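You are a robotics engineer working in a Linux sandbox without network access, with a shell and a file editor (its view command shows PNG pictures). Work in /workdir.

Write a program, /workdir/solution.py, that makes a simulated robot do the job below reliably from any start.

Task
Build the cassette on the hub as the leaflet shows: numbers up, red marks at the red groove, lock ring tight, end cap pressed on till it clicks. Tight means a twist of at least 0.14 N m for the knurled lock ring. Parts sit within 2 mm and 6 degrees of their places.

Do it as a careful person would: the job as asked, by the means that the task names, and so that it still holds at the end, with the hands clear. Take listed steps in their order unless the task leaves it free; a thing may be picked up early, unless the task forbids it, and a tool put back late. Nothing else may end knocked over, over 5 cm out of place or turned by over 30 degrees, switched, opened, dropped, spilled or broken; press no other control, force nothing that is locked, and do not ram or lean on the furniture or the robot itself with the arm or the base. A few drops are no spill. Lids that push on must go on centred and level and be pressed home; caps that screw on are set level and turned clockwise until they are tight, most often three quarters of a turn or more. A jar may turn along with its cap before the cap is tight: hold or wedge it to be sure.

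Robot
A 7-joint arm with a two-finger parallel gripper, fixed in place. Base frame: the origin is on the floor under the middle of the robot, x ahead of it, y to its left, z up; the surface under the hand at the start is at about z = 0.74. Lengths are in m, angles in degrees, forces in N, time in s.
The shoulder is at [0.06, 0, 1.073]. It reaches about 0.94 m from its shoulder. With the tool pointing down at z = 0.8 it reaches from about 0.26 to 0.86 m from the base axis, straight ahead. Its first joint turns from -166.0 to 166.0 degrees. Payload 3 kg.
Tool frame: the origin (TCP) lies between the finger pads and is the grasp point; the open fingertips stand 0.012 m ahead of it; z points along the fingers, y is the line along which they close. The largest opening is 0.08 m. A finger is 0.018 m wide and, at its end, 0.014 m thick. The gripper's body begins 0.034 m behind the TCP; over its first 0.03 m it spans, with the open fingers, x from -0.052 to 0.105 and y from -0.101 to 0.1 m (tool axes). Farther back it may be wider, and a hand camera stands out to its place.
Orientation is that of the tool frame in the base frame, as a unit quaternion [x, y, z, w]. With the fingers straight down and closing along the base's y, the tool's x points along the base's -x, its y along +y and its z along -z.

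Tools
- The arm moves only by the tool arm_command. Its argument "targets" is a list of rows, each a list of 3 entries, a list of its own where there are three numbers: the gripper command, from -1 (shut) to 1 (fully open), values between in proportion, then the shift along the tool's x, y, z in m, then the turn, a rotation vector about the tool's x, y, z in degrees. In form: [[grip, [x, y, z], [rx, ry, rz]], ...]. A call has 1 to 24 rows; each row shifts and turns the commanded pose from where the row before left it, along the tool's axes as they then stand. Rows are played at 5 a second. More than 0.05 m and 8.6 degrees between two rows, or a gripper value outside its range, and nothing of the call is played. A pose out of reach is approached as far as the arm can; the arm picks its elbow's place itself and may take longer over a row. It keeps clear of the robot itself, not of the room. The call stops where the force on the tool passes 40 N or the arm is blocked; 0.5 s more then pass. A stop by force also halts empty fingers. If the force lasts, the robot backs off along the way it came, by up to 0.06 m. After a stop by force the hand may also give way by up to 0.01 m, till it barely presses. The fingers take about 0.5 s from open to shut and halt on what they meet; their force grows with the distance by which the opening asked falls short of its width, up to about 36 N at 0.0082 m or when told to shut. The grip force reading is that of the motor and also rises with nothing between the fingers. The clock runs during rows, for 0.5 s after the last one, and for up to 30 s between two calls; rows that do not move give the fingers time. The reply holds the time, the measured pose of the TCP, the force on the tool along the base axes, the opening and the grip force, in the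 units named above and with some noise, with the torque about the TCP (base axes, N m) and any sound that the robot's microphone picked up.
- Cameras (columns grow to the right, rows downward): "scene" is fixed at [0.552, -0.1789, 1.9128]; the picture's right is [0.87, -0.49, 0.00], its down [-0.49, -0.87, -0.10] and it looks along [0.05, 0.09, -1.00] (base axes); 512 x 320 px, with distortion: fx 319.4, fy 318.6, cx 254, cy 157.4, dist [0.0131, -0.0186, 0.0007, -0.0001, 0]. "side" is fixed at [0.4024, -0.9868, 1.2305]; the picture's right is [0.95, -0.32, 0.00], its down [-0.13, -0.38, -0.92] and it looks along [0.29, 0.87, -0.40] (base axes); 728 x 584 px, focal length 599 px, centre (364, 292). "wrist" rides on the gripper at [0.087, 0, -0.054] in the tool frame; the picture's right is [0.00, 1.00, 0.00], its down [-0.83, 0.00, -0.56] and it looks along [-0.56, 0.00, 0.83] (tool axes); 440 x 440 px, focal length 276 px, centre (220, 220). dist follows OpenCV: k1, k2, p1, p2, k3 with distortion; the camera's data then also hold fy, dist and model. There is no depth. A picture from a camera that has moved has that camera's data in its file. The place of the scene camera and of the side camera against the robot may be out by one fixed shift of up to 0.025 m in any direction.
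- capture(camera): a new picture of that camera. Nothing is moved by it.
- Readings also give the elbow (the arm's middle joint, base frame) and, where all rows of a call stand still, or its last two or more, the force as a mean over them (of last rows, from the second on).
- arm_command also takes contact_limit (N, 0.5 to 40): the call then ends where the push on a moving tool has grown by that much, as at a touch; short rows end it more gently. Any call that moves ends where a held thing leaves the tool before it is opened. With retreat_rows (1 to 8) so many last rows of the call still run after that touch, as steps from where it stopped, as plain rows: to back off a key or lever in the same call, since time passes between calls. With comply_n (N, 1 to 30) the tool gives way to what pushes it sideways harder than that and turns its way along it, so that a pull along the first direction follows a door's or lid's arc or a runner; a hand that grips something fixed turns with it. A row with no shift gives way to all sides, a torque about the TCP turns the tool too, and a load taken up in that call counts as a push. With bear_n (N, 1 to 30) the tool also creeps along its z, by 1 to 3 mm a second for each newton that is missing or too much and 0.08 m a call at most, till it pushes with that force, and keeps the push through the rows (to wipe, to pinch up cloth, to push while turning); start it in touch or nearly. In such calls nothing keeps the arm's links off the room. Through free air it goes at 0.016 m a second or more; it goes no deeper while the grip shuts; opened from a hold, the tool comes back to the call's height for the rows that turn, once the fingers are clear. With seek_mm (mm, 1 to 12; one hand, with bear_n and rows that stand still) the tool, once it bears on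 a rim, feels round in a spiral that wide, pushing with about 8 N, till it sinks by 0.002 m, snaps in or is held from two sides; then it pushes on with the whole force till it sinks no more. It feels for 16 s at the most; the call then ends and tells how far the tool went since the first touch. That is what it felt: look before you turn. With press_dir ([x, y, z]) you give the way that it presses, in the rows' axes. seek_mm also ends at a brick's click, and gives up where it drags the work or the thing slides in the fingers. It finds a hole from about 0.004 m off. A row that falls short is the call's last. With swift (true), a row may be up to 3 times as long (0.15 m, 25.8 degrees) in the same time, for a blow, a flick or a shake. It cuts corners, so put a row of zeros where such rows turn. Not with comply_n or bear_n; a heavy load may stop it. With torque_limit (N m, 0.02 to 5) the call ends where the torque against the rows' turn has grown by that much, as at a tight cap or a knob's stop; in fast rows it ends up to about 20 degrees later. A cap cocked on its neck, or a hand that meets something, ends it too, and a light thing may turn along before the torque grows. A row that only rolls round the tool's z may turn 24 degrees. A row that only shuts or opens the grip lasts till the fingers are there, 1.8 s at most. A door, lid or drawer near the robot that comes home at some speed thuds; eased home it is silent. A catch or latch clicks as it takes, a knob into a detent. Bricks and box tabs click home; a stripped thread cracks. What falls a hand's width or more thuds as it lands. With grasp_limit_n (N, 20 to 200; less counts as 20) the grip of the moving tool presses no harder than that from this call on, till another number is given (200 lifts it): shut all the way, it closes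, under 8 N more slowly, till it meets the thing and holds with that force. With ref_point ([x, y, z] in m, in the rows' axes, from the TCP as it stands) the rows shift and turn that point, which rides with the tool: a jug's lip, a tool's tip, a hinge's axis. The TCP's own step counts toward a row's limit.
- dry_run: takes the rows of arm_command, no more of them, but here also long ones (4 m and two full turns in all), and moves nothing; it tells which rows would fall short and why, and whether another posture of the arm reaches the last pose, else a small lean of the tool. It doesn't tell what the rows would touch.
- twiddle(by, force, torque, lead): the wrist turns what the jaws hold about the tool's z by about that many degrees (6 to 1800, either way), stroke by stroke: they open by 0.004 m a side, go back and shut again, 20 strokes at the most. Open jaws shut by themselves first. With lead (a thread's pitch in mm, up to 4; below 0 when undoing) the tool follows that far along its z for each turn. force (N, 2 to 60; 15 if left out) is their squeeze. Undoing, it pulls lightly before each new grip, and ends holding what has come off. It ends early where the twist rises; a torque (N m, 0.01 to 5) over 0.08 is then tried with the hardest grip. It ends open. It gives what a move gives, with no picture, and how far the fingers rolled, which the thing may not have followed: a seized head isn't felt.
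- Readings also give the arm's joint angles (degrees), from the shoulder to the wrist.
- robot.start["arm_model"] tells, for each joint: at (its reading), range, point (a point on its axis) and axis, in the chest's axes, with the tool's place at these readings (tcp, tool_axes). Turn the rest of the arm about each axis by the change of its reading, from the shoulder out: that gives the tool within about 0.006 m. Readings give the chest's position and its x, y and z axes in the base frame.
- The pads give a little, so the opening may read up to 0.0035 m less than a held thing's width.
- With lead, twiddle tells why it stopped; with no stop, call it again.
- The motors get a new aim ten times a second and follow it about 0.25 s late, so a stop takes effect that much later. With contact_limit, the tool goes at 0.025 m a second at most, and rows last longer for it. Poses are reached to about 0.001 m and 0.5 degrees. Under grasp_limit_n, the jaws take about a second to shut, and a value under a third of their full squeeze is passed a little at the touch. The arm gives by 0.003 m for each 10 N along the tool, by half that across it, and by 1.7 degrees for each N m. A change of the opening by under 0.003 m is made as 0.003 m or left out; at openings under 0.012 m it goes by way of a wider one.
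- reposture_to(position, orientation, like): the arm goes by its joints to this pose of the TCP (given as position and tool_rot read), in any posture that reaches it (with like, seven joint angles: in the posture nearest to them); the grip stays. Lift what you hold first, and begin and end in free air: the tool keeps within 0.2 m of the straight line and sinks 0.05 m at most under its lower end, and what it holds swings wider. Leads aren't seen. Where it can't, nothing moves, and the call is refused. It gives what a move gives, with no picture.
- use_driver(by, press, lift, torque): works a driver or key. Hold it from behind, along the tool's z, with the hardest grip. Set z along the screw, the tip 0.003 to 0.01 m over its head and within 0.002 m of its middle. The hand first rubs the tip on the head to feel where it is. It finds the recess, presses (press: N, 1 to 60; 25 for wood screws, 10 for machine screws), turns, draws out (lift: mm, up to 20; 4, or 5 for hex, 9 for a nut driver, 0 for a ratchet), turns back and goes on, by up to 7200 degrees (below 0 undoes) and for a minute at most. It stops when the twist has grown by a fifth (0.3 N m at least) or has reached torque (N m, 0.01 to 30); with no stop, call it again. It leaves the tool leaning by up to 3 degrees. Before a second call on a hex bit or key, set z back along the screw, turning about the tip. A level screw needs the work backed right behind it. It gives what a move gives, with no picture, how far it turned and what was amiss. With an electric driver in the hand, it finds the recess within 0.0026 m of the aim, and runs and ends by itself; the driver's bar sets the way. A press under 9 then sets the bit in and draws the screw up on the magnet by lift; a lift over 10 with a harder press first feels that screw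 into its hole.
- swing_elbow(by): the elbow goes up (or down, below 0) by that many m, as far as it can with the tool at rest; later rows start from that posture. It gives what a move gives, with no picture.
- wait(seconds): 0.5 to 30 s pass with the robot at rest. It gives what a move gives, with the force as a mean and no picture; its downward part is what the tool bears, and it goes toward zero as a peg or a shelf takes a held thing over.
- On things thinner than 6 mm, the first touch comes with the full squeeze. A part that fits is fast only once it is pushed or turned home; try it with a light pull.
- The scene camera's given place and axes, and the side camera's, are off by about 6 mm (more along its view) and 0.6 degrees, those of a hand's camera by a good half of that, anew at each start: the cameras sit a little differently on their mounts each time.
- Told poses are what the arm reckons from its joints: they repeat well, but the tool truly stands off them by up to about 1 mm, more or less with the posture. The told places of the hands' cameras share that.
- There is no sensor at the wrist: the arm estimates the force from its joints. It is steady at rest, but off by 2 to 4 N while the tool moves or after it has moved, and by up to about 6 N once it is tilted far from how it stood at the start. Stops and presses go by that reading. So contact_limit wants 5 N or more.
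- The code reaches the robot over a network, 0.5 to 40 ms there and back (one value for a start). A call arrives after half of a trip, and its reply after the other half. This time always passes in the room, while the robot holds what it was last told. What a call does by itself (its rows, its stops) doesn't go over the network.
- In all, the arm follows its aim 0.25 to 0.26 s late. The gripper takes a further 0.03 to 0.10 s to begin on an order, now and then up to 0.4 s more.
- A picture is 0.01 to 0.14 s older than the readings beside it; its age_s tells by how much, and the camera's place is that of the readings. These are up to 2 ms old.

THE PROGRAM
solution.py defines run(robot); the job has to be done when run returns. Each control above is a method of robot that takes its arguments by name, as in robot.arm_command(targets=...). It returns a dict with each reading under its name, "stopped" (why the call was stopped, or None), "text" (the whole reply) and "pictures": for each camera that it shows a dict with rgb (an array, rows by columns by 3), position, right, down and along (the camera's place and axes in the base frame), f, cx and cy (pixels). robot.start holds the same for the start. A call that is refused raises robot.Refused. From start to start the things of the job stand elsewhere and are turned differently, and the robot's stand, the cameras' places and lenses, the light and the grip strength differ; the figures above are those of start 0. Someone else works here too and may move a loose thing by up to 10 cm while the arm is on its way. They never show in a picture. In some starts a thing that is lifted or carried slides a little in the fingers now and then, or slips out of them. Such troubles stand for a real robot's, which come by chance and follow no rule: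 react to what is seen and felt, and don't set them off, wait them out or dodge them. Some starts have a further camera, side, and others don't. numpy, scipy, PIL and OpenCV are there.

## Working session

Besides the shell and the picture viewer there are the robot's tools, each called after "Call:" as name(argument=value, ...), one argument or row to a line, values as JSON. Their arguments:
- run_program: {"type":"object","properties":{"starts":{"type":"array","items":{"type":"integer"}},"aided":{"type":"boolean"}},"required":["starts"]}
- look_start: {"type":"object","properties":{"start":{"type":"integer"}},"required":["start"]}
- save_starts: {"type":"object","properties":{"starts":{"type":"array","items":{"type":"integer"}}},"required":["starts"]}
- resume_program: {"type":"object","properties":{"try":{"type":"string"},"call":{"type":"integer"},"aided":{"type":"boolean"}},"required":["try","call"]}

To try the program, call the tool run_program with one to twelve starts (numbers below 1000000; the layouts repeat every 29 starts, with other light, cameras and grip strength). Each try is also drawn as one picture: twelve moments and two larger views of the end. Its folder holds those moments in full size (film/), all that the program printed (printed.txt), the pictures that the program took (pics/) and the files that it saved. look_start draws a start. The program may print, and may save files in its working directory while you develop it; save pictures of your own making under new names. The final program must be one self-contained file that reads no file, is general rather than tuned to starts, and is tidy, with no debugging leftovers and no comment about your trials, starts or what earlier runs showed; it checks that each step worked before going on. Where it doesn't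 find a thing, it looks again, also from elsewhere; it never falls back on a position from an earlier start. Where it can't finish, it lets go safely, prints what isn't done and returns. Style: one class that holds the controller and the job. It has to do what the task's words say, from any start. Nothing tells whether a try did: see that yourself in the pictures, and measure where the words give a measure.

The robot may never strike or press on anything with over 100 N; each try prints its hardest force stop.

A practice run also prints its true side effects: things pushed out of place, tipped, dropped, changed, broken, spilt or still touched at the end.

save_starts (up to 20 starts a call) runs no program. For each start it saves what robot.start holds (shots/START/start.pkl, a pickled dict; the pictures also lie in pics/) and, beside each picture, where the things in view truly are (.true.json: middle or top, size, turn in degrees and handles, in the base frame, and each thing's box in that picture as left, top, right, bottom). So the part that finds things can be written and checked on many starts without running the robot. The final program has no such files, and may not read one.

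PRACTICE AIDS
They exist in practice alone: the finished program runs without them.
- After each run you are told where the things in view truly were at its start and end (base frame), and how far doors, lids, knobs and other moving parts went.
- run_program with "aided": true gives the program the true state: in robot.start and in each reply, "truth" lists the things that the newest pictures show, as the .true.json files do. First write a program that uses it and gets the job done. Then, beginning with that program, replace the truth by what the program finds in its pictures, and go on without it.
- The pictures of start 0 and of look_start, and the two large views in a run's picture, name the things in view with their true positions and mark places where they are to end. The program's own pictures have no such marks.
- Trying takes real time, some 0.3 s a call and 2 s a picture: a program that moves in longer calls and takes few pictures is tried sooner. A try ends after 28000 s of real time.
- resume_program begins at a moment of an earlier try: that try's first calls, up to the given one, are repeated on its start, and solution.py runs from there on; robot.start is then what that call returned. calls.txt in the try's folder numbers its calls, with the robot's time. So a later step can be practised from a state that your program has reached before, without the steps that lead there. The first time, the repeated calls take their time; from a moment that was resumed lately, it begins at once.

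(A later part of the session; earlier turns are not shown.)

```bash
cd /workdir && cat src/g_job.py | sed -n 1,420p
```

```text
# ---------------------------------------------------------------- the controller and the job

TRAVEL = HUB_RIM + 90   # height of the empty fingers on the way between places
ATTEMPTS = 18           # for each part, counting those that only move it or turn it over

# Rounds of views over the table: azimuth, distance from the shoulder, the hand's yaw against the azimuth, its pitch.
SURVEYS = [[(azimuth, 570, 0, 18) for azimuth in (28, -8, -42)],
           [(azimuth, 640, 180, 30) for azimuth in (-40, -8, 24)],
           [(azimuth, 480, 0, 25) for azimuth in (50, 12, -26, -62)]]


def way_up(tool):
    """A tool pose, and the same half way and all the way up to the travelling height."""
    return [at_height(tool, z) for z in np.linspace(tool[2, 3], TRAVEL, 3)]


class CassetteBuilder:
    """Drives the arm through the leaflet's steps and checks each of them in the wrist camera."""

    def __init__(self, robot):
        self.robot = robot
        start, model = robot.start, robot.start['arm_model']
        chest = pose_of(np.transpose(start['chest axes']), 1000 * np.array(start['chest position']))
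        self.arm = Record(at=np.array(model['at']), range=np.array(model['range']),
                          axes=[chest[:3, :3] @ axis / norm(axis) for axis in model['axis']],
                          points=apply(chest, 1000 * np.array(model['point'])),
                          tool=chest @ pose_of(np.transpose(model['tool_axes']), 1000 * np.array(model['tcp'])))
        self.steps = leaflet()
        self.done = 0               # steps finished
        self.rounds = 0             # rounds of views taken
        self.mount = CAMERA_MOUNT
        self.hub = self.table_hue = None
        self.sightings, self.pegs = [], []
        self.load = None            # what is in the fingers: the part, its pose in the tool, where it was taken
        self.last_at = None         # where the part of this step was when the hand last had or missed it
        self.home = None            # where the hand first found it
        self.misses = []            # tool poses of the grips that failed in this step
        self.drags = []             # where the part lay, the way and the tool pose of each drag in this step
        self.clicks = 0
        self.read(start)
        self.aim = self.tool        # the commanded pose, from which rows count
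        self.asked = 80.0           # the commanded opening

    # ------------------------------------------------------------ controller

    def read(self, reply):
        self.reply = reply
        self.tool = pose_of(Rotation.from_quat(reply['tool_rot']).as_matrix(), 1000 * np.array(reply['position']))
        self.opening = 1000 * reply['opening']
        self.clicks += 'snap' in str(reply.get('heard'))
        if reply.get('stopped'): print('    STOP', reply['stopped'][:75], self.tool[:3, 3].round(1), reply['ft_force'])  #D
        if reply.get('heard'): print('    HEARD', reply['heard'])  #D
        if self.load:
            self.last_at = (self.tool @ self.load.pose)[:3, 3]
            if self.opening < self.load.part.squeeze + 2:
                print('    LOST', self.load.part.name, self.last_at.round())  #D
                self.load = None

    def play(self, rows, **limits):
        grip = float(np.clip(self.asked / 40 - 1, -1, 1))
        self.read(self.robot.arm_command(targets=[[grip, *row] for row in rows], **limits))
        if self.reply['stopped']:
            self.aim = self.tool
        return not self.reply['stopped']

    def move(self, *goals, step=40.0, step_angle=8.0, **limits):
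        """Goes straight from goal to goal; tells whether it got there, with what it held."""
        rows, aims, load = [], [self.aim], self.load
        for goal in goals:
            for pose in between(aims[-1], goal, step, step_angle):
                change = inv(aims[-1]) @ pose
                way, swing = change[:3, 3].round(1), turn_vector(change).round(1)
                rows.append([(way / 1000).tolist(), swing.tolist()])
                aims.append(aims[-1] @ shift(*way) @ turn(swing))
        self.aim = aims[-1]
        arrived = all(self.play(rows[i:i + 24], **limits) for i in range(0, len(rows), 24))
        if self.load is not load:
            return False
        if arrived and gap(self.aim, self.tool) > 18:  # a joint is at its limit
            print('    SHORT', np.round(self.reply['joint angles']), self.reply['text'][:300])  #D
            self.aim = self.tool
            return False
        if arrived or 'left the tool' not in self.reply['stopped']:
            return arrived
        # The part has only slid in the fingers.
        passed = np.argmin([gap(aim, self.tool) for aim in aims])
        return self.move(*aims[passed + 1:] or aims[-1:], step=step, **limits)

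    def rise(self, by, **how):
        return self.move(shift(z=by) @ self.aim, **how)

    def jaws(self, opening):
        self.load = None
        if opening != self.asked:
            self.asked = opening
            self.play([[[0, 0, 0], [0, 0, 0]]] * 3)

    def hop(self, goal, joints):
        try:
            self.read(self.robot.reposture_to(position=(goal[:3, 3] / 1000).tolist(), like=joints.tolist(),
                                              orientation=Rotation.from_matrix(goal[:3, :3]).as_quat().tolist()))
        except self.robot.Refused as e:
            print('    REFUSED', e, np.round(self.reply['joint angles']), joints.round())  #D
            return False
        self.aim = self.tool if self.reply['stopped'] else goal
        return not self.reply['stopped']

    def travel(self, goal):
        """Goes up to the travelling height and over to the goal, or to above it; tells whether it got there."""
        load, goal = self.load, at_height(goal, max(goal[2, 3], TRAVEL))
        joints = posture(self.arm, goal)[1]
        if joints is None: print('    no posture')  #D
        if joints is None or self.aim[2, 3] < TRAVEL - 5 and not self.move(at_height(self.aim, TRAVEL), step=25):
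            return False
        for most in (60, 30, 20):
            start = np.array(self.reply['joint angles'])
            hops = 1 + int(abs(joints - start)[1:6].max() / most)
            for between_joints in np.linspace(start, joints, hops + 1)[1:-1]:
                via = forward(self.arm, between_joints)[0]
                if self.load is load:
                    self.hop(at_height(via, max(via[2, 3], TRAVEL + 50)), between_joints)
            if self.load is load and self.hop(goal, joints):
                return self.load is load
        return False

    def feel_way(self, goal):
        """Goes down to the goal; slowly, and no farther than a touch, where that is low over the table."""
        if goal[2, 3] > HUB_RIM:
            return self.move(goal)
        return self.move(at_height(goal, HUB_RIM + 40)) and self.move(goal, step=25, contact_limit=14)

    def held_points(self, sag=0.0):
        """Points on both faces of the held part, in the tool's axes; sag allows for its turning in the fingers."""
        part = self.load.part
        faces = [circle(radius, z, 24)[:, :3] for radius in np.linspace(0, part.radius, 5)
                 for z in (sag * part.radius, -part.thickness - sag * part.radius)]
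        return apply(self.load.pose, np.vstack(faces))

    def clear_over(self, tool, *more):
        """The tool pose at the least height at which the hand, its load and more points pass well over everything."""
        points = np.vstack([apply(tool, np.vstack([HAND_BODY, fingers(self.opening), self.held_points(0.15)])), *more])
        obstacles = np.vstack([self.obstacles([]), (0, 0, np.inf, ON_PEG + 2)])
        over = norm(points[:, None, :2] - obstacles[:, :2], axis=2) < obstacles[:, 2] + 15
        return shift(z=(obstacles[:, 3] + 12 - points[:, 2:])[over].max()) @ tool

    def carry(self, goal):
        """Takes the held part to the goal, no higher than it has to go, so that it cannot fall far."""
        start, end = np.array(self.reply['joint angles']), posture(self.arm, goal)[1]
        if end is None:
            return False
        postures = np.linspace(start, end, 1 + int(max(len(between(self.aim, goal, 9, 2)), *abs(end - start) / 2)))
        way = [self.aim, *(forward(self.arm, joints)[0] for joints in postures[1:-1]), goal]
        heights = maximum_filter1d([self.clear_over(tool, forearm(self.arm, joints))[2, 3]
                                    for tool, joints in zip(way, postures)], 9)
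        path = [at_height(way[i], heights[i]) for i in (*range(0, len(way) - 1, 4), -1)]
        if self.move(*path, goal, step=48, step_angle=8.4):
            return True
        if self.load: print('    CARRY stopped', np.round(self.reply['joint angles']))  #D
        return bool(self.load) and self.travel(goal) and self.move(goal, step=20)

    def strain(self, tool, roll=0.0):
        """How near a tool pose brings the joints to their limits and the forearm to the hub.

        roll is the weight of each degree that the last joint has to turn to get there.
        """
        strain, joints = posture(self.arm, tool)
        if joints is None or self.hub is None:
            return strain
        room = clearance(forearm(self.arm, joints), self.obstacles([]))
        strain += 6 * max(0, 1 - room / 40) ** 2 if room > 12 else np.inf
        return strain + roll * abs(joints[6] - self.reply['joint angles'][6])

    def azimuth(self, place):
        return heading(place - self.arm.points[0])

    def from_hub(self, place):
        return norm(place[:2] - self.hub[:2, 3])

    def in_work_area(self, place):
        """Farther back stands the leaflet, with its drawings of the parts."""
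        return place[0] < self.hub[0, 3] + 230

    def obstacles(self, pegs):
        """The hub with what is on it, the loose parts and these pegs, as upright cylinders."""
        on_hub = HUB_BULK + [(part.radius, top) for part, top in self.steps[:self.done]]
        return np.array([(*self.hub[:2, 3], radius, self.hub[2, 3] + top) for radius, top in on_hub]
                        + [(*seen.pose[:2, 3], seen.part.radius, seen.pose[2, 3]) for seen in self.sightings]
                        + [(*peg, radius, top) for peg in pegs for radius, top in ((21, ON_PEG - 2), (16, ON_PEG))])

    # ------------------------------------------------------------ looking

    def shoot(self):
        return self.robot.capture(camera='wrist')['pictures']['wrist'], self.tool, self.opening

    def look(self):
        return make_picture(*self.shoot(), self.mount)

    def view_of(self, place, distance, yaw, pitch):
        """The tool pose that has the place in the middle of the picture."""
        return shift(*place) @ pose_of((hand(yaw, pitch) @ self.mount)[:3, :3]) @ shift(z=-distance) @ inv(self.mount)

    def look_at(self, place, distance, side=None):
        """A picture of a place from above it, or from a little to one side; as near as the arm can get."""
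        self.jaws(80)
        aside = np.eye(4) if side is None else shift(*apply(turn(Z, side), (0.32 * distance, 0, 0)))
        outward = self.azimuth(place)
        for farther in (1, 1.4, 2):
            for yaw, pitch in ((outward, 25), (outward, 10), (outward + 180, 30), (outward, -15)):
                tool = aside @ self.view_of(place, distance * farther, yaw, pitch)
                bulk = apply(tool, np.vstack([HAND_BODY, fingers(80)]))
                if ((self.hub is None or clearance(bulk, self.obstacles(self.pegs)) > 8)
                        and self.strain(tool) < 3 and self.travel(tool) and self.feel_way(tool)):
                    return self.look()
        return self.look()

    def tour(self):
        """Shots of the table from the next round of viewpoints."""
        self.jaws(80)
        shots = []
        for azimuth, out, yaw, pitch in SURVEYS[self.rounds % len(SURVEYS)]:
            place = self.arm.points[0] * [1, 1, 0] + apply(turn(Z, azimuth), (out, 0, ON_PEG))
            if self.travel(self.view_of(place, 420, azimuth + yaw, pitch)):
                shots.append(self.shoot())
        self.rounds += 1
        return shots

    def take_stock(self, pictures):
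        """Notes where the parts that are still wanted lie as they were laid out."""
        wanted = {part.name: part for part, _ in self.steps[self.done:]}.values()
        found = [seen for picture in pictures for part in wanted
                 for seen in find(picture, part, middle_of(picture, part.lies_at), 360)]
        self.sightings = sort_out([seen for seen in found
                                   if self.from_hub(seen.pose[:3, 3]) > 40 and self.in_work_area(seen.pose[:3, 3])])
        self.pegs += [seen.pose[:2, 3] for seen in self.sightings if seen.part.lies_at >= ON_PEG
                      and all(norm(seen.pose[:2, 3] - peg) > 40 for peg in self.pegs)]
        print('  stock', [(s.part.name[:3], *s.pose[:2, 3].round().astype(int).tolist(), round(float(s.score), 2)) for s in self.sightings])  #D

    def get_bearings(self):
        """Calibrates the camera on the fingers, then finds the hub and the parts."""
        shots = []
        for _ in SURVEYS:
            shots += self.tour()
            narrow = []
            for opening in (45, 12):
                self.jaws(opening)
                narrow.append(self.shoot())
            self.mount, score = calibrate([make_picture(*shot) for shot in shots[-3:] + narrow])
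            print('cal', (inv(CAMERA_MOUNT) @ self.mount)[:3, 3].round(2), turn_vector(inv(CAMERA_MOUNT) @ self.mount).round(2), round(score, 2))  #D
            pictures = [make_picture(*shot, self.mount) for shot in shots]
            hubs = sort_out([seen for each in pictures for seen in find(each, HUB, middle_of(each, HUB_RIM), 240)])
            if score > 0.6 and any(self.measure_hub(seen.pose) for seen in hubs[:2]):
                self.table_hue = np.median([hue_of(picture.tones[:300]) for picture in pictures], (0, 1, 2))
                return self.take_stock(pictures)
        raise RuntimeError('the hub was not found')

    def measure_hub(self, hub):
        """Sets the hub's pose from views all round it and one that faces its groove; tells whether it is the hub."""
        def view(side):
            picture = self.look_at(hub[:3, 3], 140, side)
            return picture, hub_in(picture, hub, reach=6)

        views = [view(side) for side in (70, 180, 290)]
        groove, _ = max((groove_angle(*each) for each in views), key=lambda found: found[1])
        views.append(view(groove))
        hub = level(np.mean([pose[:3, 3] for _, pose in views], 0))
        outlines = [(picture, hub_outline(picture, hub)) for picture, _ in views]
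        hub = fit(outlines, hub, (3, 3, 3, 0.01, 0.01, 0.01), (2, 1.5, 1))
        print('raw z', hub[2, 3].round(2))  #D
        hub = at_height(hub, 0.3 * hub[2, 3] + 0.7 * HUB_RIM)  # the arm's own errors blur the height that views give
        hub = fit(outlines, hub, (3, 3, 0.01, 0.01, 0.01, 0.01), (1.5, 1))
        groove, red = groove_angle(views[-1][0], hub_in(views[-1][0], hub))
        print('hub', hub[:3, 3].round(2), 'groove %.1f red %.2f' % (groove % 360, red), [round(float(agreement(*view, hub)), 2) for view in outlines])  #D
        if red > 0.1 and np.mean([agreement(*each, hub) for each in outlines]) > 0.5:
            self.hub = level(hub[:3, 3], groove)
        return self.hub is not None

    def inspect(self, part, place, spread=0):
        """A close look from two sides: the part as it lies near a place, or up to spread over or under it, or None."""
        sides = self.azimuth(place) + np.array([115, -115])
        if 20 < self.from_hub(place) < 150:
            sides = heading(place - self.hub[:3, 3]) + np.array([50, -50])
        pictures = [self.look_at(place, 160, side) for side in sides]
        pose = settle(pictures, part, place, spread)
        score, coloured = match(pictures, part, pose), any(has_colour(each, part, pose) for each in pictures)
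        print('    INSPECT', place.round(), '->', pose[:3, 3].round(1), 'lean %.0f sc %.2f' % (lean(pose), score), coloured)  #D
        if not (is_match(score, part, pose) and coloured) or self.is_noted(pictures[0], pose):
            return None
        if part is END_CAP and (lean(pose) > 110 or lean(pose) > 70 and pose[:2, 2] @ (pose - self.hub)[:2, 3] < 0):
            pose = pose @ shift(z=-part.thickness) @ turn(X, 180)  # its ends are alike
        if lean(pose) < 2:
            pose = level(pose[:3, 3], heading(pose[:3, 0]))
        elif part.round:
            pose = pose @ turn(Z, heading(pose[2, :2]))  # x up the slope, so that some grips have the jaws level
        upturned = bool(part.teeth) and not any(shows_mark(picture, part, pose) for picture in pictures)
        if part.teeth: print('    mark', [round(float(max(mark_redness(p, pose @ turn(Z, 360 * t / part.teeth)) for t in range(part.teeth))), 2) for p in pictures], 'UPTURNED' * upturned)  #D
        return Record(part=part, pose=pose, score=score, picture=pictures[0], upturned=upturned)

    def is_noted(self, picture, pose):
        """Whether what shows at this pose is one of the parts that still wait for their turn."""
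        return any(norm(in_line(picture, pose, seen.pose[2, 3]) - seen.pose[:3, 3]) < 4 for seen in self.sightings)

    def pick_out(self, part, picture, place):
        """Follows up the likeliest signs of a fallen part in a picture from above a place."""
        lying = [level((*place[:2], z + part.thickness)) for z in (TABLE, BOARD, ON_PEG - 2)]
        rough = hunches(picture, part, lying, 340, 30)
        rough += hunches(picture, part, tilted(part, (*place[:2], BOARD + 10), 60 if part.round else 41), 90, 4)
        if self.done and self.from_hub(place) < 200:
            rough = [pose for pose in rough if self.from_hub(in_line(picture, pose, self.hub[2, 3] - 38)) > 58]
            on_stack = self.hub @ shift(z=self.steps[self.done - 1][1] + part.thickness + 2)
            rough += hunches(picture, part, [on_stack], 80, 4)
        rough = [Record(part=part, pose=pose, score=match([picture], part, pose)) for pose in rough
                 if has_colour(picture, part, pose) and not self.is_noted(picture, pose)]
        rough += [Record(part=part, pose=level(on_plane(picture, pixel, BOARD + 4)), score=part.least)
                  for pixel in (patches(picture, part, BOARD)[:2] if part.tall else [])]
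        rough = sort_out([hunch for hunch in rough if self.in_work_area(hunch.pose[:3, 3])], 8)
        print('    hunches', [(*s.pose[:3, 3].round().astype(int).tolist(), round(float(s.score), 2)) for s in rough[:5]])  #D
        for hunch in rough[:2]:
            seen = hunch.score > part.least - 0.17 and self.inspect(part, hunch.pose[:3, 3])
            if seen:
                return Record(**{**vars(seen), 'picture': picture})
        return None

    def search(self, part, place):
        """Looks for a part that fell or was moved: on the hub if it was near there, and round the place."""
        if self.from_hub(place) < 45 and place[2] > HUB_RIM - 50:
            high, low = max(part.thickness, 3), min(self.steps[self.done][1] + 6, 3)
            seen = self.inspect(part, self.hub[:3, 3] + Z * (high + low) / 2, (high - low) / 2 + 2)
            if seen:
                return seen
        for side in (None, 100, 260, 180, 0):
            seen = self.pick_out(part, self.look_at(np.r_[place[:2], BOARD], 350, side), place)
            if seen:
                return seen
        return None

    def noted(self, part):
        """Takes the best sighting of the part off the list."""
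        index = next((index for index, seen in enumerate(self.sightings) if seen.part is part), None)
        return None if index is None else self.sightings.pop(index)

    def locate(self, part):
        """The part: where it was last, or where it was noted, or wherever more rounds over the table show it."""
        seen = self.last_at is not None and self.search(part, self.last_at) or self.noted(part)
        for _ in SURVEYS:
            if not seen:
                pictures = [make_picture(*shot, self.mount) for shot in self.tour()]
                self.take_stock(pictures)
                seen = self.noted(part)
                for picture in pictures:
                    seen = seen or self.pick_out(part, picture, middle_of(picture, BOARD)[:3, 3])
        if not seen:
            raise RuntimeError(f'the {part.name} was not found')
        self.last_at = seen.pose[:3, 3]
        return seen

    # ------------------------------------------------------------ taking things

    def headroom(self, part):
        """How far under the part's top face the fingers may reach, so as to stay over the stack when they let go."""
        if part.tall:
            return np.inf
        tops = [top for each, top in self.steps[:self.done] if each.teeth]
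        return release_height(part) - max(tops, default=-np.inf)

    def is_loose(self, seen):
        """Whether a part lies neither on a peg nor on the hub."""
        height = seen.pose[2, 3]
        return height < HUB_RIM - 60 and (seen.part.tall or lean(seen.pose) > 8 or abs(height - seen.part.lies_at) > 4)

    def needs_peg(self, seen):
        """A small sprocket is turned over from a peg, as only there can the hand take it from far enough aside."""
        return seen.upturned and not seen.part.pinched and self.is_loose(seen)

    def choose_grip(self, seen):
        """The firmest grip that leaves the hand room and the arm at ease, and is least like those that missed."""
        part, pose = seen.part, seen.pose
        others = [peg for peg in self.pegs if norm(peg - pose[:2, 3]) > 6 or self.is_loose(seen)]
        on_peg = len(others) < len(self.pegs)
        underside = min(apply(pose, circle(part.radius - 2, z)[:, :3])[:, 2].min() for z in (0, -part.thickness))
        obstacles = self.obstacles(others)
        ground = np.vstack([obstacles, [(*peg, 60, BOARD) for peg in self.pegs] + [(0, 0, np.inf, TABLE)]])
        options = []
        for drawback, grip in part.grips:
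            if not (5 if on_peg and part.round else 0) < depth_of(grip) < self.headroom(part):
                continue
            tool = pose @ grip
            tips = apply(tool, fingers(part.opening, part.width)) + Z * 1.5
            room, finger_room = clearance(apply(tool, HAND_BODY), ground), clearance(tips, obstacles)
            cost = drawback + 2 * max(0, 1 - room / 25) ** 2 + 2 * max(0, 1 - finger_room / 3)
            if is_toppled(seen) and not self.needs_peg(seen):
                cost += abs(pitch_to_right(seen, inv(grip)) - 15) / (15 if part.tall else 5)
            else:
                cost += lean(tool @ turn(X, 180)) / 100
            for miss in self.misses:
                cost += 2 * (norm(turn_vector(inv(tool) @ miss)) < 25) + 0.4 * (lean(inv(tool) @ miss) < 10)
            if underside < TABLE + 4:
                prints = box((-12, 12), (part.width / 2 + 9, part.opening / 2 + 20), (12, 12))
                prints = apply(tool, np.vstack([prints, prints * [1, -1, 1]])) * [1, 1, 0] + Z * (TABLE + 5)
                cost += (2 if part.pinched else 8) * (1 - bare(seen.picture, prints, self.table_hue).mean())
            if room > 3 and finger_room > 0 and tips[:, 2].min() > (BOARD if on_peg else underside):
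                options.append((cost, grip))
        best, least = None, np.inf
        for cost, grip in sorted(options, key=lambda option: option[0]):
            on_hub = [self.hub @ grip] * (3 if part.teeth and not seen.upturned else 0)
            for each in way_up(pose @ grip) + on_hub:
                cost += 0.35 * self.strain(each) if cost < least - 0.01 else np.inf
            if cost < least:
                best, least = grip, cost
        if best is None: print('  NOGRIP', part.name, len(options))  #D
        if best is not None: print('  grip %s cost %.2f depth %.1f room %.0f %.1f yaw %.0f pitch %.0f' % (part.name, least, depth_of(best), clearance(apply(pose @ best, HAND_BODY), ground), clearance(apply(pose @ best, fingers(part.opening, part.width)) + Z * 1.5, obstacles), heading(-(seen.pose @ best)[:3, 0]), pitch_for(inv(best)[:3, 2])))  #D
        return best

    def home_in(self, seen, grip):
        """Brings the open fingers down to just over the part; gives its exact pose, or None if it is not there."""
        part, pose = seen.part, seen.pose
        if not (self.travel(pose @ grip) and self.move(shift(z=30) @ pose @ grip, step=30)):
            return None
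        picture = self.look()
```

```bash
cd /workdir && cat src/g_job.py | sed -n 420,870p
```

```text
        picture = self.look()
        found = find(picture, part, pose, 15) if lean(pose) < 30 else [seen]
        if not found:
            print('    not at hover')  #D
            return None
        off = heading((inv(pose) @ found[0].pose)[:3, 0])
        if part.teeth and not seen.upturned and abs(off) > 12:
            print('    mark differs')  #D
            return None
        tilt = 2 if lean(pose) > 1 else 0.01
        pose = found[0].pose @ turn(Z, -off if part.round or seen.upturned else -60 * round(off / 60))
        pose = refine([picture], part, pose, (2, 2, 2, tilt, tilt, 2))
        if part.teeth and not seen.upturned and not shows_mark(picture, part, pose):
            print('    mark does not show')  #D
            return None
        self.move(shift(z=min(depth_of(grip), 13) + 5) @ pose @ grip, step=15)
        picture = self.look()
        first = pose  #D
        pose = refine([picture], part, pose, (2, 2, 1, tilt, tilt, 2))
        print('    hover', pose[:3, 3].round(1), 'd', (pose - seen.pose)[:3, 3].round(1), (pose - first)[:3, 3].round(1), 'lean %.1f sc %.2f %.2f' % (lean(pose), found[0].score, match([picture], part, pose)))  #D
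        return pose if is_match(match([picture], part, pose), part, pose) else None

    def land(self, goal, slack):
        """Lowers the open fingers to the goal, again and with a corrected aim until they stand within the slack."""
        aim, over = goal, self.aim[2, 3] - goal[2, 3]
        for attempt in range(7):
            self.move(aim, step=2, contact_limit=9)
            off = apply(self.tool, LOW_CORNER) - apply(goal, LOW_CORNER)
            print('    down', apply(turn(Z, -heading(-goal[:3, 0])), off).round(1), 'F', self.reply['ft_force'])  #D
            if norm(off[:2]) < slack * (1 + attempt / 8) and (off[2] < 1.8 or attempt) or attempt == 6:
                return
            aim = shift(*-0.6 * off[:2]) @ aim
            self.move(shift(z=over - 2) @ aim, step=4)

    def take(self, seen, grip):
        """Grips the part and lifts it; tells whether it is in the fingers."""
        part = seen.part
        self.misses.append(seen.pose @ grip)
        self.jaws(part.opening)
        pose = self.home_in(seen, grip)
        if pose is None:
            return False
        self.home = pose[:3, 3] if self.home is None else self.home
        self.land(pose @ grip, part.slack)
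        if part.slide:
            self.move(shift(*apply(turn(Z, heading(-self.aim[:3, 0])), part.slide)) @ self.aim, step=0.5)
        if lean(grip @ turn(X, 180)) < 5 and not part.tall:
            self.move(shift(z=0.2) @ self.tool)  # or the fingertips scrape as they close
        if part.round:
            pose = pose @ turn(Z, heading(grip[:3, 1]) - 90)
        expected = inv(self.tool) @ pose
        self.jaws(part.squeeze)
        print('    op %.1f' % self.opening, self.reply['finger_force'])  #D
        if part.squeeze + 3 < self.opening < part.width + 3:
            self.load = Record(part=part, pose=expected, origin=pose)
            if (self.rise(8, step=2) and self.rise(25, step=15) and self.in_hand(self.look())
                    and lean(inv(expected) @ self.load.pose) < 18):
                self.misses.pop()
                return True
        print('    take failed op %.1f' % self.opening)  #D
        self.put_back(part)
        return False

    def fetch(self, seen, in_the_way=False):
        """Takes the part, or else brings it nearer to how it can be taken; tells whether it is held, fit to go on."""
        part, grip = seen.part, self.choose_grip(seen)
        if self.is_loose(seen) and (grip is None or len(self.misses) > 2):
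            self.drag(seen)
            self.misses = []
        elif grip is None:
            self.misses = []
        elif self.needs_peg(seen):
            if self.take(seen, grip):
                self.set_aside(self.home - Z * part.thickness)
        elif is_toppled(seen):
            spot = self.free_spot(seen)
            if self.take(seen, grip):
                self.turn_over(spot, pitch_to_right(seen, self.load.pose))
        elif in_the_way or part.tall and lean(grip @ turn(X, 180)) > 5:
            spot = self.free_spot(seen)
            if self.take(seen, grip):
                self.set_aside(spot)
        else:
            return self.take(seen, grip)
        return False

    def set_down(self, goal):
        """Lowers what is held to the goal, or until it touches, and lets go."""
        part, over = self.load.part, shift(z=12) @ goal
        if self.move(over, step=25) if norm((goal - self.aim)[:2, 3]) < 5 else self.carry(over):
            self.move(goal, step=2, contact_limit=6)
        self.jaws(part.opening)

    def put_back(self, part):
        """Returns a part that is still in the fingers to where it was taken from."""
        if self.load:
            print('    PUTBACK')  #D
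            self.set_down(shift(z=0.5) @ self.load.origin @ inv(self.load.pose))
        self.jaws(part.opening)
        self.rise(25, step=10)

    def in_hand(self, picture):
        """Finds the held part in a picture, wherever it has slid; tells whether it shows."""
        if not self.load:
            return False
        part, pose, pivot = self.load.part, picture.tool @ self.load.pose, picture.tool @ shift(*LOW_CORNER)
        play, most = ((3, 1, 3, 0.5, 4, 1), 24) if part.round else ((3, 3, 3, 4, 4, 3), 36)
        slides = [pivot @ shift(x, 0, z) @ turn(Y, swing) @ inv(pivot) @ pose
                  for x in range(-9, 10) for z in range(-6, 9, 2) for swing in range(-most, most + 1, 2)]
        poses = [refine([picture], part, pose, play, (5, 4, 3, 2, 1.5)),
                 refine([picture], part, best_pose(picture, edges_of(part, pose, picture), slides), play)]
        scores = [match([picture], part, each) for each in poses]
        p = poses[int(scores[1] > scores[0] + 0.04)]  #D
        print('    held', (inv(pose) @ p)[:3, 3].round(1), turn_vector(inv(pose) @ p).round(1), 'sc', np.round(scores, 2), 'op %.1f' % self.opening)  #D
        self.load.pose = inv(picture.tool) @ poses[int(scores[1] > scores[0] + 0.04)]
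        return max(scores) > 0.3

    # ------------------------------------------------------------ making room

    def free_spot(self, seen):
        """A place on bare table with room all round it, where the hand can work past the finished stack."""
        front = self.arm.points[0] * [1, 1, 0] + apply(turn(Z, self.azimuth(self.hub[:3, 3])), (400, 0, TABLE))
        spots = around(level(front), 300, 10)[:, :3, 3]
        away = norm((spots - seen.pose[:3, 3])[:, :2], axis=1)
        free = bare(self.look_at(front, 450), spots, self.table_hue) | (away < seen.part.radius + 5)
        room = 10 * cv2.distanceTransform(np.pad(free.reshape(61, 61), 1).astype(np.uint8), cv2.DIST_L2, 5)[1:-1, 1:-1]
        margin, nearest = (90, 190) if is_toppled(seen) else (50, 160)
        merit = np.minimum(room.ravel(), seen.part.radius + margin) - away / 30
        usable = [self.from_hub(spot) > nearest and 350 < norm((spot - self.arm.points[0])[:2]) < 700 for spot in spots]
        best = np.argmax(np.where(usable, merit, -np.inf))
        print('    spot', spots[best].round(), 'room', room.ravel()[best].round())  #D
        return spots[best]

    def lowest(self, tool, rest=TABLE):
        """The tool pose at the least height at which the hand clears the table and its load rests at that height."""
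        floors = (HAND_BODY, TABLE + 5), (fingers(self.opening), TABLE), (self.held_points(), rest)
        return shift(z=max(floor - apply(tool, points)[:, 2].min() for points, floor in floors)) @ tool

    def awkwardness(self, *tools):
        rooms = [clearance(apply(tool, HAND_BODY), self.obstacles(self.pegs)) for tool in tools]
        return sum(self.strain(tool, 0.003) + max(0, 20 - room) / 5 for tool, room in zip(tools, rooms))

    def set_aside(self, spot):
        """Stands what is held level on a spot, turned as suits the hand and the arm."""
        goals = [self.lowest(level(spot, yaw) @ inv(self.load.pose), spot[2]) for yaw in range(0, 360, 20)]
        self.set_down(min(goals, key=lambda goal: self.awkwardness(*way_up(goal))))

    def turn_over(self, spot, upright):
        """Swings the held part towards the pitch that rights it, and lets it go low over the spot."""
        part, first = self.load.part, pitch_for(self.tool[2, :3])
        last = upright + np.clip(np.clip(upright, -20, 48) - upright, -part.rights_from, part.rights_from)
        ways = []
        for yaw in range(0, 360, 15):
            start, middle, end = (shift(*spot) @ hand(yaw, pitch) for pitch in (first, (first + last) / 2, last))
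            away = self.lowest(end) @ shift(z=-25 - part.radius)
            ways.append([self.clear_over(start), self.clear_over(middle), self.lowest(end), away,
                         at_height(away @ turn(Y, max(0, -last)), TRAVEL)])
        start, _, end, away, above = min(ways, key=lambda way: self.awkwardness(*way))
        print('    FLIP', end[:3, 3].round(), 'yaw %.0f pitch %.0f %.0f %.0f cost %.1f' % (heading(end[:3, 1]) - 90, first, last, upright, self.awkwardness(start, end, away, above)))  #D
        if self.carry(start) and self.carry(shift(z=10) @ end):
            self.move(end, step=2, contact_limit=7)
            self.look()  #D
            self.jaws(min(part.opening + 6, 80))
            self.look()  #D
            self.move(away, shift(z=50) @ away, above, step=20)
        elif self.load:
            self.set_down(self.lowest(self.aim))

    def way_out(self, seen, failed):
        """A short level shift that takes a part away from the hub and past other things, into the open."""
        middle, disc = seen.pose[:3, 3], circle(seen.part.radius + 4, 0, 24)[:, :3]
        obstacles, on_table = self.obstacles(self.pegs), middle[2] - seen.part.thickness < TABLE + 6
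        obstacles = obstacles[(obstacles[:, 3] > middle[2] - 8) & (obstacles[:, 3] < HUB_RIM - 60)]

        def crowding(way):
            points = np.vstack([middle + way * share + disc for share in (0.3, 0.6, 1)])
            hits = (norm(points[:, None, :2] - obstacles[:, :2], axis=2) < obstacles[:, 2]).any(1)
            steps = ~bare(seen.picture, points * [1, 1, 0] + Z * TABLE, self.table_hue)
            reach = norm((middle + way - self.arm.points[0])[:2])
            return (3 * hits.mean() + steps.mean() * (1.5 if on_table else 0.2)
                    - min(self.from_hub(middle + way), 170) / 70 + max(0, abs(reach - 530) - 170) / 100
                    + sum(0.5 * (norm(way - drag.way) < 30) for drag in failed))

        return min((apply(turn(Z, angle), (45, 0, 0)) for angle in range(0, 360, 10)), key=crowding)

    def choose_hold(self, seen, way, failed):
        """(opening, tool pose, push) with a fingertip over the part's bore, or else on its rim; None if there is none."""
        part, pose = seen.part, seen.pose
        obstacles = self.obstacles([peg for peg in self.pegs if norm(peg - pose[:2, 3]) > 25])
        ground = np.vstack([obstacles, [(*peg, 50, BOARD) for peg in self.pegs] + [(0, 0, np.inf, TABLE)]])
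        outward = (pose - self.hub)[:3, 3] * [1, 1, 0] / self.from_hub(pose[:3, 3])
        rim = max(apply(pose, circle(part.radius - (8 if part.teeth else 2))[:, :3]), key=self.from_hub)
        holds = [(1.5, rim, side, 2.5) for side in (0, 1, -1)]
        if part is not END_CAP:
            holds += [(0, pose[:3, 3] + outward * (0 if part.tall else 7), side, -0.7) for side in (1, -1)]
        options = []
        for (drawback, point, side, push), yaw, pitch in product(holds, range(0, 360, 15), (-15, 15, 30, 43, 50)):
            opening = 60 * abs(side)
            tip = LOW_CORNER * [np.sign(pitch), 1, 1] + Y * side * (opening / 2 + 8)
            tool = shift(*point) @ hand(yaw, pitch) @ turn(X, 8 * side) @ shift(*-tip)
            room = min(clearance(apply(each @ tool, HAND_BODY), ground) for each in (shift(z=-4), shift(*way - 4 * Z)))
            tips = [apply(shift(*way * share) @ tool, fingers(opening)) for share in (0, 0.3, 0.6)]
            if room > 2 and clearance(np.vstack(tips), obstacles) > -1:
                again = sum(drag.push == push and norm(turn_vector(inv(tool) @ drag.tool)) < 70 for drag in failed)
                options.append((drawback + again + max(0, 1 - room / 20) ** 2, opening, tool, push))
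        options = sorted(options, key=lambda option: option[0])[:40]
        costs = [cost + 0.7 * sum(map(self.strain, way_up(tool))) for cost, _, tool, _ in options]
        print('    DRAG', pose[:3, 3].round(), way.round(), len(options), 'cost %.1f' % min(costs, default=np.inf))  #D
        return options[np.argmin(costs)][1:] if min(costs, default=np.inf) < np.inf else None

    def drag(self, seen):
        """Draws a part that cannot be gripped a little way out; not as before if that left it where it was."""
        failed = [drag for drag in self.drags if norm(drag.start - seen.pose[:3, 3]) < 12]
        way = self.way_out(seen, failed)
        hold = self.choose_hold(seen, way, failed)
        if hold is None:
            return
        opening, tool, push = hold
        self.drags.append(Record(start=seen.pose[:3, 3], way=way, tool=tool, push=push))
        print('      tool', tool[:3, 3].round(), 'yaw %.0f pitch %.0f' % (heading(-tool[:3, 0]), pitch_for(tool[2, :3])), opening, push)  #D
        self.jaws(opening)
        if self.travel(tool) and self.move(shift(z=12) @ tool, step=20, contact_limit=15):
            self.move(shift(z=-12) @ tool, step=1.5, contact_limit=8)
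            self.look()  #D
            start = shift(z=-push) @ self.aim
            self.move(start, step=1)
            self.move(shift(*way) @ start, step=4, contact_limit=13)
            print('      dragged', (self.tool - start)[:3, 3].round(1), (start - tool)[2, 3].round(1), self.reply['ft_force'])  #D
            self.look()  #D
        self.rise(20, step=10)

    def begin(self, part):
        """Starts on a part. The lock ring and end cap are looked for afresh, as they stand loose on the table."""
        seen = part.tall and self.noted(part)
        self.last_at, self.home, self.misses, self.drags = seen.pose[:3, 3] if seen else None, None, [], []

    def make_room(self, part):
        """Moves the lock ring or end cap away from the hub, where the stack would keep the hand from it."""
        for _ in range(ATTEMPTS):
            seen = self.locate(part)
            if self.from_hub(seen.pose[:3, 3]) > 140 and not is_toppled(seen):
                break
            self.fetch(seen, in_the_way=True)
        self.sightings.insert(0, seen)

    # ------------------------------------------------------------ the stack

    def best_turn(self):
        """How to turn the held part on the hub: its mark to the groove, or else as suits the arm."""
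        part = self.load.part
        turns = [turn(Z, angle) for angle in range(0, 360, 360 if part.teeth else 60 if part is GUARD else 30)]
        return min(turns, key=lambda each: self.strain(self.hub @ each @ inv(self.load.pose), 0.003))

    def thread_on(self):
        """Brings the held part down over the splines until they guide it; tells whether it is on them."""
        load, hub, twist, bias = self.load, self.hub, self.best_turn(), np.zeros(2)
        part = load.part
        side = heading(-(twist @ inv(load.pose))[:3, 0] if part.pinched else (twist @ inv(load.pose))[:3, 1])
        extra = max(part.thickness - 1.8, 0) if part.teeth else 0

        def tool(height, off=0.0, tilt=0.0):
            entry = turn(Z, side) @ shift(off, 0, height) @ turn(Y, tilt) @ turn(Z, -side)
            return shift(*bias) @ hub @ entry @ twist @ inv(load.pose)

        def sight():
            nonlocal hub
            picture = self.look()
            if not self.in_hand(picture):
                return False
            hub = hub_in(picture, hub, picture.tool @ load.pose)
            r = inv(hub) @ picture.tool @ load.pose @ inv(twist)  #D
            print('    sight', r[:3, 3].round(1), turn_vector(r).round(1), 'hub', (hub - self.hub)[:2, 3].round(1), 'q %.2f' % agreement(picture, hub_outline(picture, hub, picture.tool @ load.pose), hub), 'e', (self.tool - self.aim)[:3, 3].round(1), 'F', self.reply['ft_force'])  #D
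            return True

        if not (self.carry(tool(part.thickness + 24)) and sight()):
            return False
        for attempt in range(4):
            self.move(tool(extra + 6), step=5, contact_limit=12)
            if not sight():
                return False
            if part is GUARD:
                return self.move(tool(-33), step=5) and sight() and self.move(tool(-39), step=1)
            # The low side of the tilted bore dips outside the rim and is drawn against it; then the part is levelled.
            dip = extra - 0.4 - 0.3 * min(attempt, 2)
            self.move(tool(extra + 5, 1.2, 5.5), tool(dip + 2.2, 1.2, 5.5), tool(dip + 2, -0.9, 5.5),
                      tool(dip - 0.5, -0.7), tool(release_height(part), -0.2), step=1, step_angle=1.5)
            if not sight():
                return False
            off = (self.tool @ load.pose - hub)[:3, 3]
            if off[2] + 0.29 * lean(self.tool @ load.pose) < release_height(part) + 1.7:
                return True
            print('    BLOCKED', apply(turn(Z, -side) @ inv(level((0, 0, 0), heading(hub[:3, 0]))), off).round(1))  #D
            bias = np.clip(bias - 0.6 * off[:2], -1, 1)
        self.jaws(part.opening)  # it stays on the rim, round the axle, to be gripped anew
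        return False

    def is_seated(self, part, top, guided=True):
        """Whether the part shows on its seat; one that was not guided there has to show so from two sides."""
        if self.from_hub(self.last_at) > 45:
            return False
        if guided and shows_seated(self.look(), part, self.hub, top):
            return True
        pictures = [self.look_at(self.hub[:3, 3], 140, self.azimuth(self.hub[:3, 3]) + side) for side in (110, 180, 250)]
        return sum(shows_seated(picture, part, self.hub, top) for picture in pictures) >= (1 if guided else 2)

    def is_jammed(self, seen):
        """Whether a sprocket has gone on the splines askew."""
        off = inv(self.hub) @ seen.pose
        return seen.part.teeth and not seen.upturned and norm(off[:2, 3]) < 2 and off[2, 3] < -0.5 and abs(heading(off[:3, 0])) < 4

    def push_level(self, seen):
        """Presses lightly on the high side of a sprocket on the splines, so that it slides down."""
        high = heading(-seen.pose[:3, 2])
        point = apply(seen.pose @ turn(Z, high - heading(seen.pose[:3, 0])), (seen.part.radius - 8, 0, 0))
        tool = min((shift(*point) @ hand(high + yaw, 20) @ shift(*-LOW_CORNER) for yaw in range(-90, 91, 30)),
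                   key=self.strain)
        self.jaws(0)
        print('    PUSH', seen.pose[:3, 3].round(1), lean(seen.pose))  #D
        if self.travel(tool) and self.move(shift(z=8) @ tool, step=20):
            self.move(at_height(tool, tool[2, 3] - point[2] + seen.pose[2, 3] - 1), step=1.5, contact_limit=10)
        self.move(at_height(self.aim, self.hub[2, 3] + 30), step=10)

    def stack(self, part, top):
        """Puts the guard, the shim, a spacer or a sprocket on the hub."""
        for attempt in range(ATTEMPTS):
            seen, guided = self.locate(part), False
            if self.is_jammed(seen) and attempt % 3:
                self.push_level(seen)
            elif not self.fetch(seen):
                continue
            elif guided := self.thread_on():
                self.jaws(part.opening)
                self.move(at_height(self.aim, self.hub[2, 3] + 30), step=10)
            else:
                print('    NOTON op %.1f' % self.opening)  #D
                self.put_back(part)
            if self.is_seated(part, top, guided):
                return
        raise RuntimeError(f'the {part.name} did not go on')

    # ------------------------------------------------------------ lock ring and end cap

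    def over_axle(self):
        """Holds the lock ring or end cap upright over the axle; gives the pose that it has there at the rim's height."""
        load, axis = self.load, level(self.hub[:3, 3], self.azimuth(self.hub[:3, 3]) + 45)
        hover = shift(z=load.part.thickness + 30)
        picture = self.carry(hover @ axis @ inv(load.pose)) and self.look()
        if not (picture and self.in_hand(picture)):
            return None
        if load.part is LOCK_RING:
            axis = hub_in(picture, axis)
        else:
            top = shift(z=self.steps[self.done - 1][1])
            ring = best_pose(picture, LOCK_RING.outline, around(axis @ top, 1.8, 0.3))
            axis = fit([(picture, LOCK_RING.outline)], ring, (2, 2, 0.05, 0.01, 0.01, 0.01), (1.5, 1)) @ inv(top)
        print('    axis', (axis - self.hub)[:2, 3].round(1))  #D
        return axis if self.move(hover @ axis @ inv(load.pose), step=3, step_angle=3) else None

    def tighten(self, axis, top):
        """Turns the lock ring clockwise until the twist has twice risen to well over what is asked."""
        tight, roll = 0, self.reply['joint angles'][6]
        for turns in range(14):
            half_way_back = self.aim @ turn(Z, (roll - self.reply['joint angles'][6]) / 2)
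            height = max(top + 0.5, LOCK_RING.thickness - 1 - turns)
            self.move(half_way_back, shift(z=height) @ axis @ LOCK_RING.grips[0][1], step=2)
            self.read(self.robot.twiddle(by=360, lead=1.0, torque=0.25, force=20))
            self.aim, self.asked = self.tool, self.opening
            print('    tw', (self.tool - axis @ LOCK_RING.grips[0][1])[:3, 3].round(1), self.reply.get('fingers rolled'))  #D
            tight = tight + 1 if 'torque asked' in (self.reply['stopped'] or '') else 0
            if tight == 2:
                break
        self.jaws(60)
        self.rise(35, step=15)
        return tight == 2

    def screw_on(self, part, top):
        """Sets the lock ring level on its thread and turns it until it is tight."""
        for _ in range(ATTEMPTS):
            if not self.fetch(self.locate(part)):
                continue
            axis = self.over_axle()
            if axis is None or not self.move(shift(z=part.thickness + 4) @ axis @ inv(self.load.pose), step=5):
                self.put_back(part)
                continue
            self.move(shift(z=part.thickness) @ axis @ inv(self.load.pose), step=1)
            print('    ring at', (self.last_at - axis[:3, 3]).round(1), self.reply['ft_force'])  #D
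            self.jaws(part.opening)
            if self.tighten(axis, top) and self.is_seated(part, top):
                return
        raise RuntimeError('the lock ring is not tight')

    def push_home(self, axis, top):
        """Presses the held end cap down the axle; tells whether it clicked."""
        load, clicks = self.load, self.clicks
        self.move(shift(z=top + 15) @ axis @ inv(load.pose), step=5)
        for height in np.arange(top + 13, top - 15, -1.5):
            clicked = self.clicks > clicks
            if not (self.load and self.move(shift(z=height) @ axis @ inv(load.pose), step=1)):
                break
            if clicked or self.reply['ft_force'][2] > 32:
                break
        print('    cap', (self.tool @ load.pose - axis)[:3, 3].round(1), round(height, 1), self.reply['ft_force'], self.clicks > clicks)  #D
        self.move(self.tool)
        return self.clicks > clicks

    def press_on(self, part, top):
        """Presses the end cap on the axle until it clicks."""
        for _ in range(ATTEMPTS):
            if not (self.load or self.fetch(self.locate(part))):
                continue
            axis = self.over_axle()
            if axis is None:
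                self.put_back(part)
            elif self.push_home(axis, top):
                self.jaws(part.opening + 10)
                self.rise(30, step=15)
                if self.is_seated(part, top):
                    return
        raise RuntimeError('the end cap did not click on')

    # ------------------------------------------------------------ the whole job

    def build(self):
        try:
            self.get_bearings()
            for part in (LOCK_RING, END_CAP):
                self.begin(part)
                self.make_room(part)
            for part, top in self.steps:
                print('*', part.name, self.reply['clock'])  #D
                action = self.screw_on if part is LOCK_RING else self.press_on if part is END_CAP else self.stack
                self.begin(part)
                action(part, top)
                self.done += 1
        except Exception as trouble:
            print(f'Stopped: {trouble}. Not done:', ', '.join(part.name for part, _ in self.steps[self.done:]))
            if self.load:
                self.put_back(self.load.part)
        else:
            print('The cassette is built: lock ring tight, end cap clicked on.')
        self.move(at_height(self.aim, max(self.aim[2, 3], TRAVEL + 40)))


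def run(robot):
    CassetteBuilder(robot).build()
```

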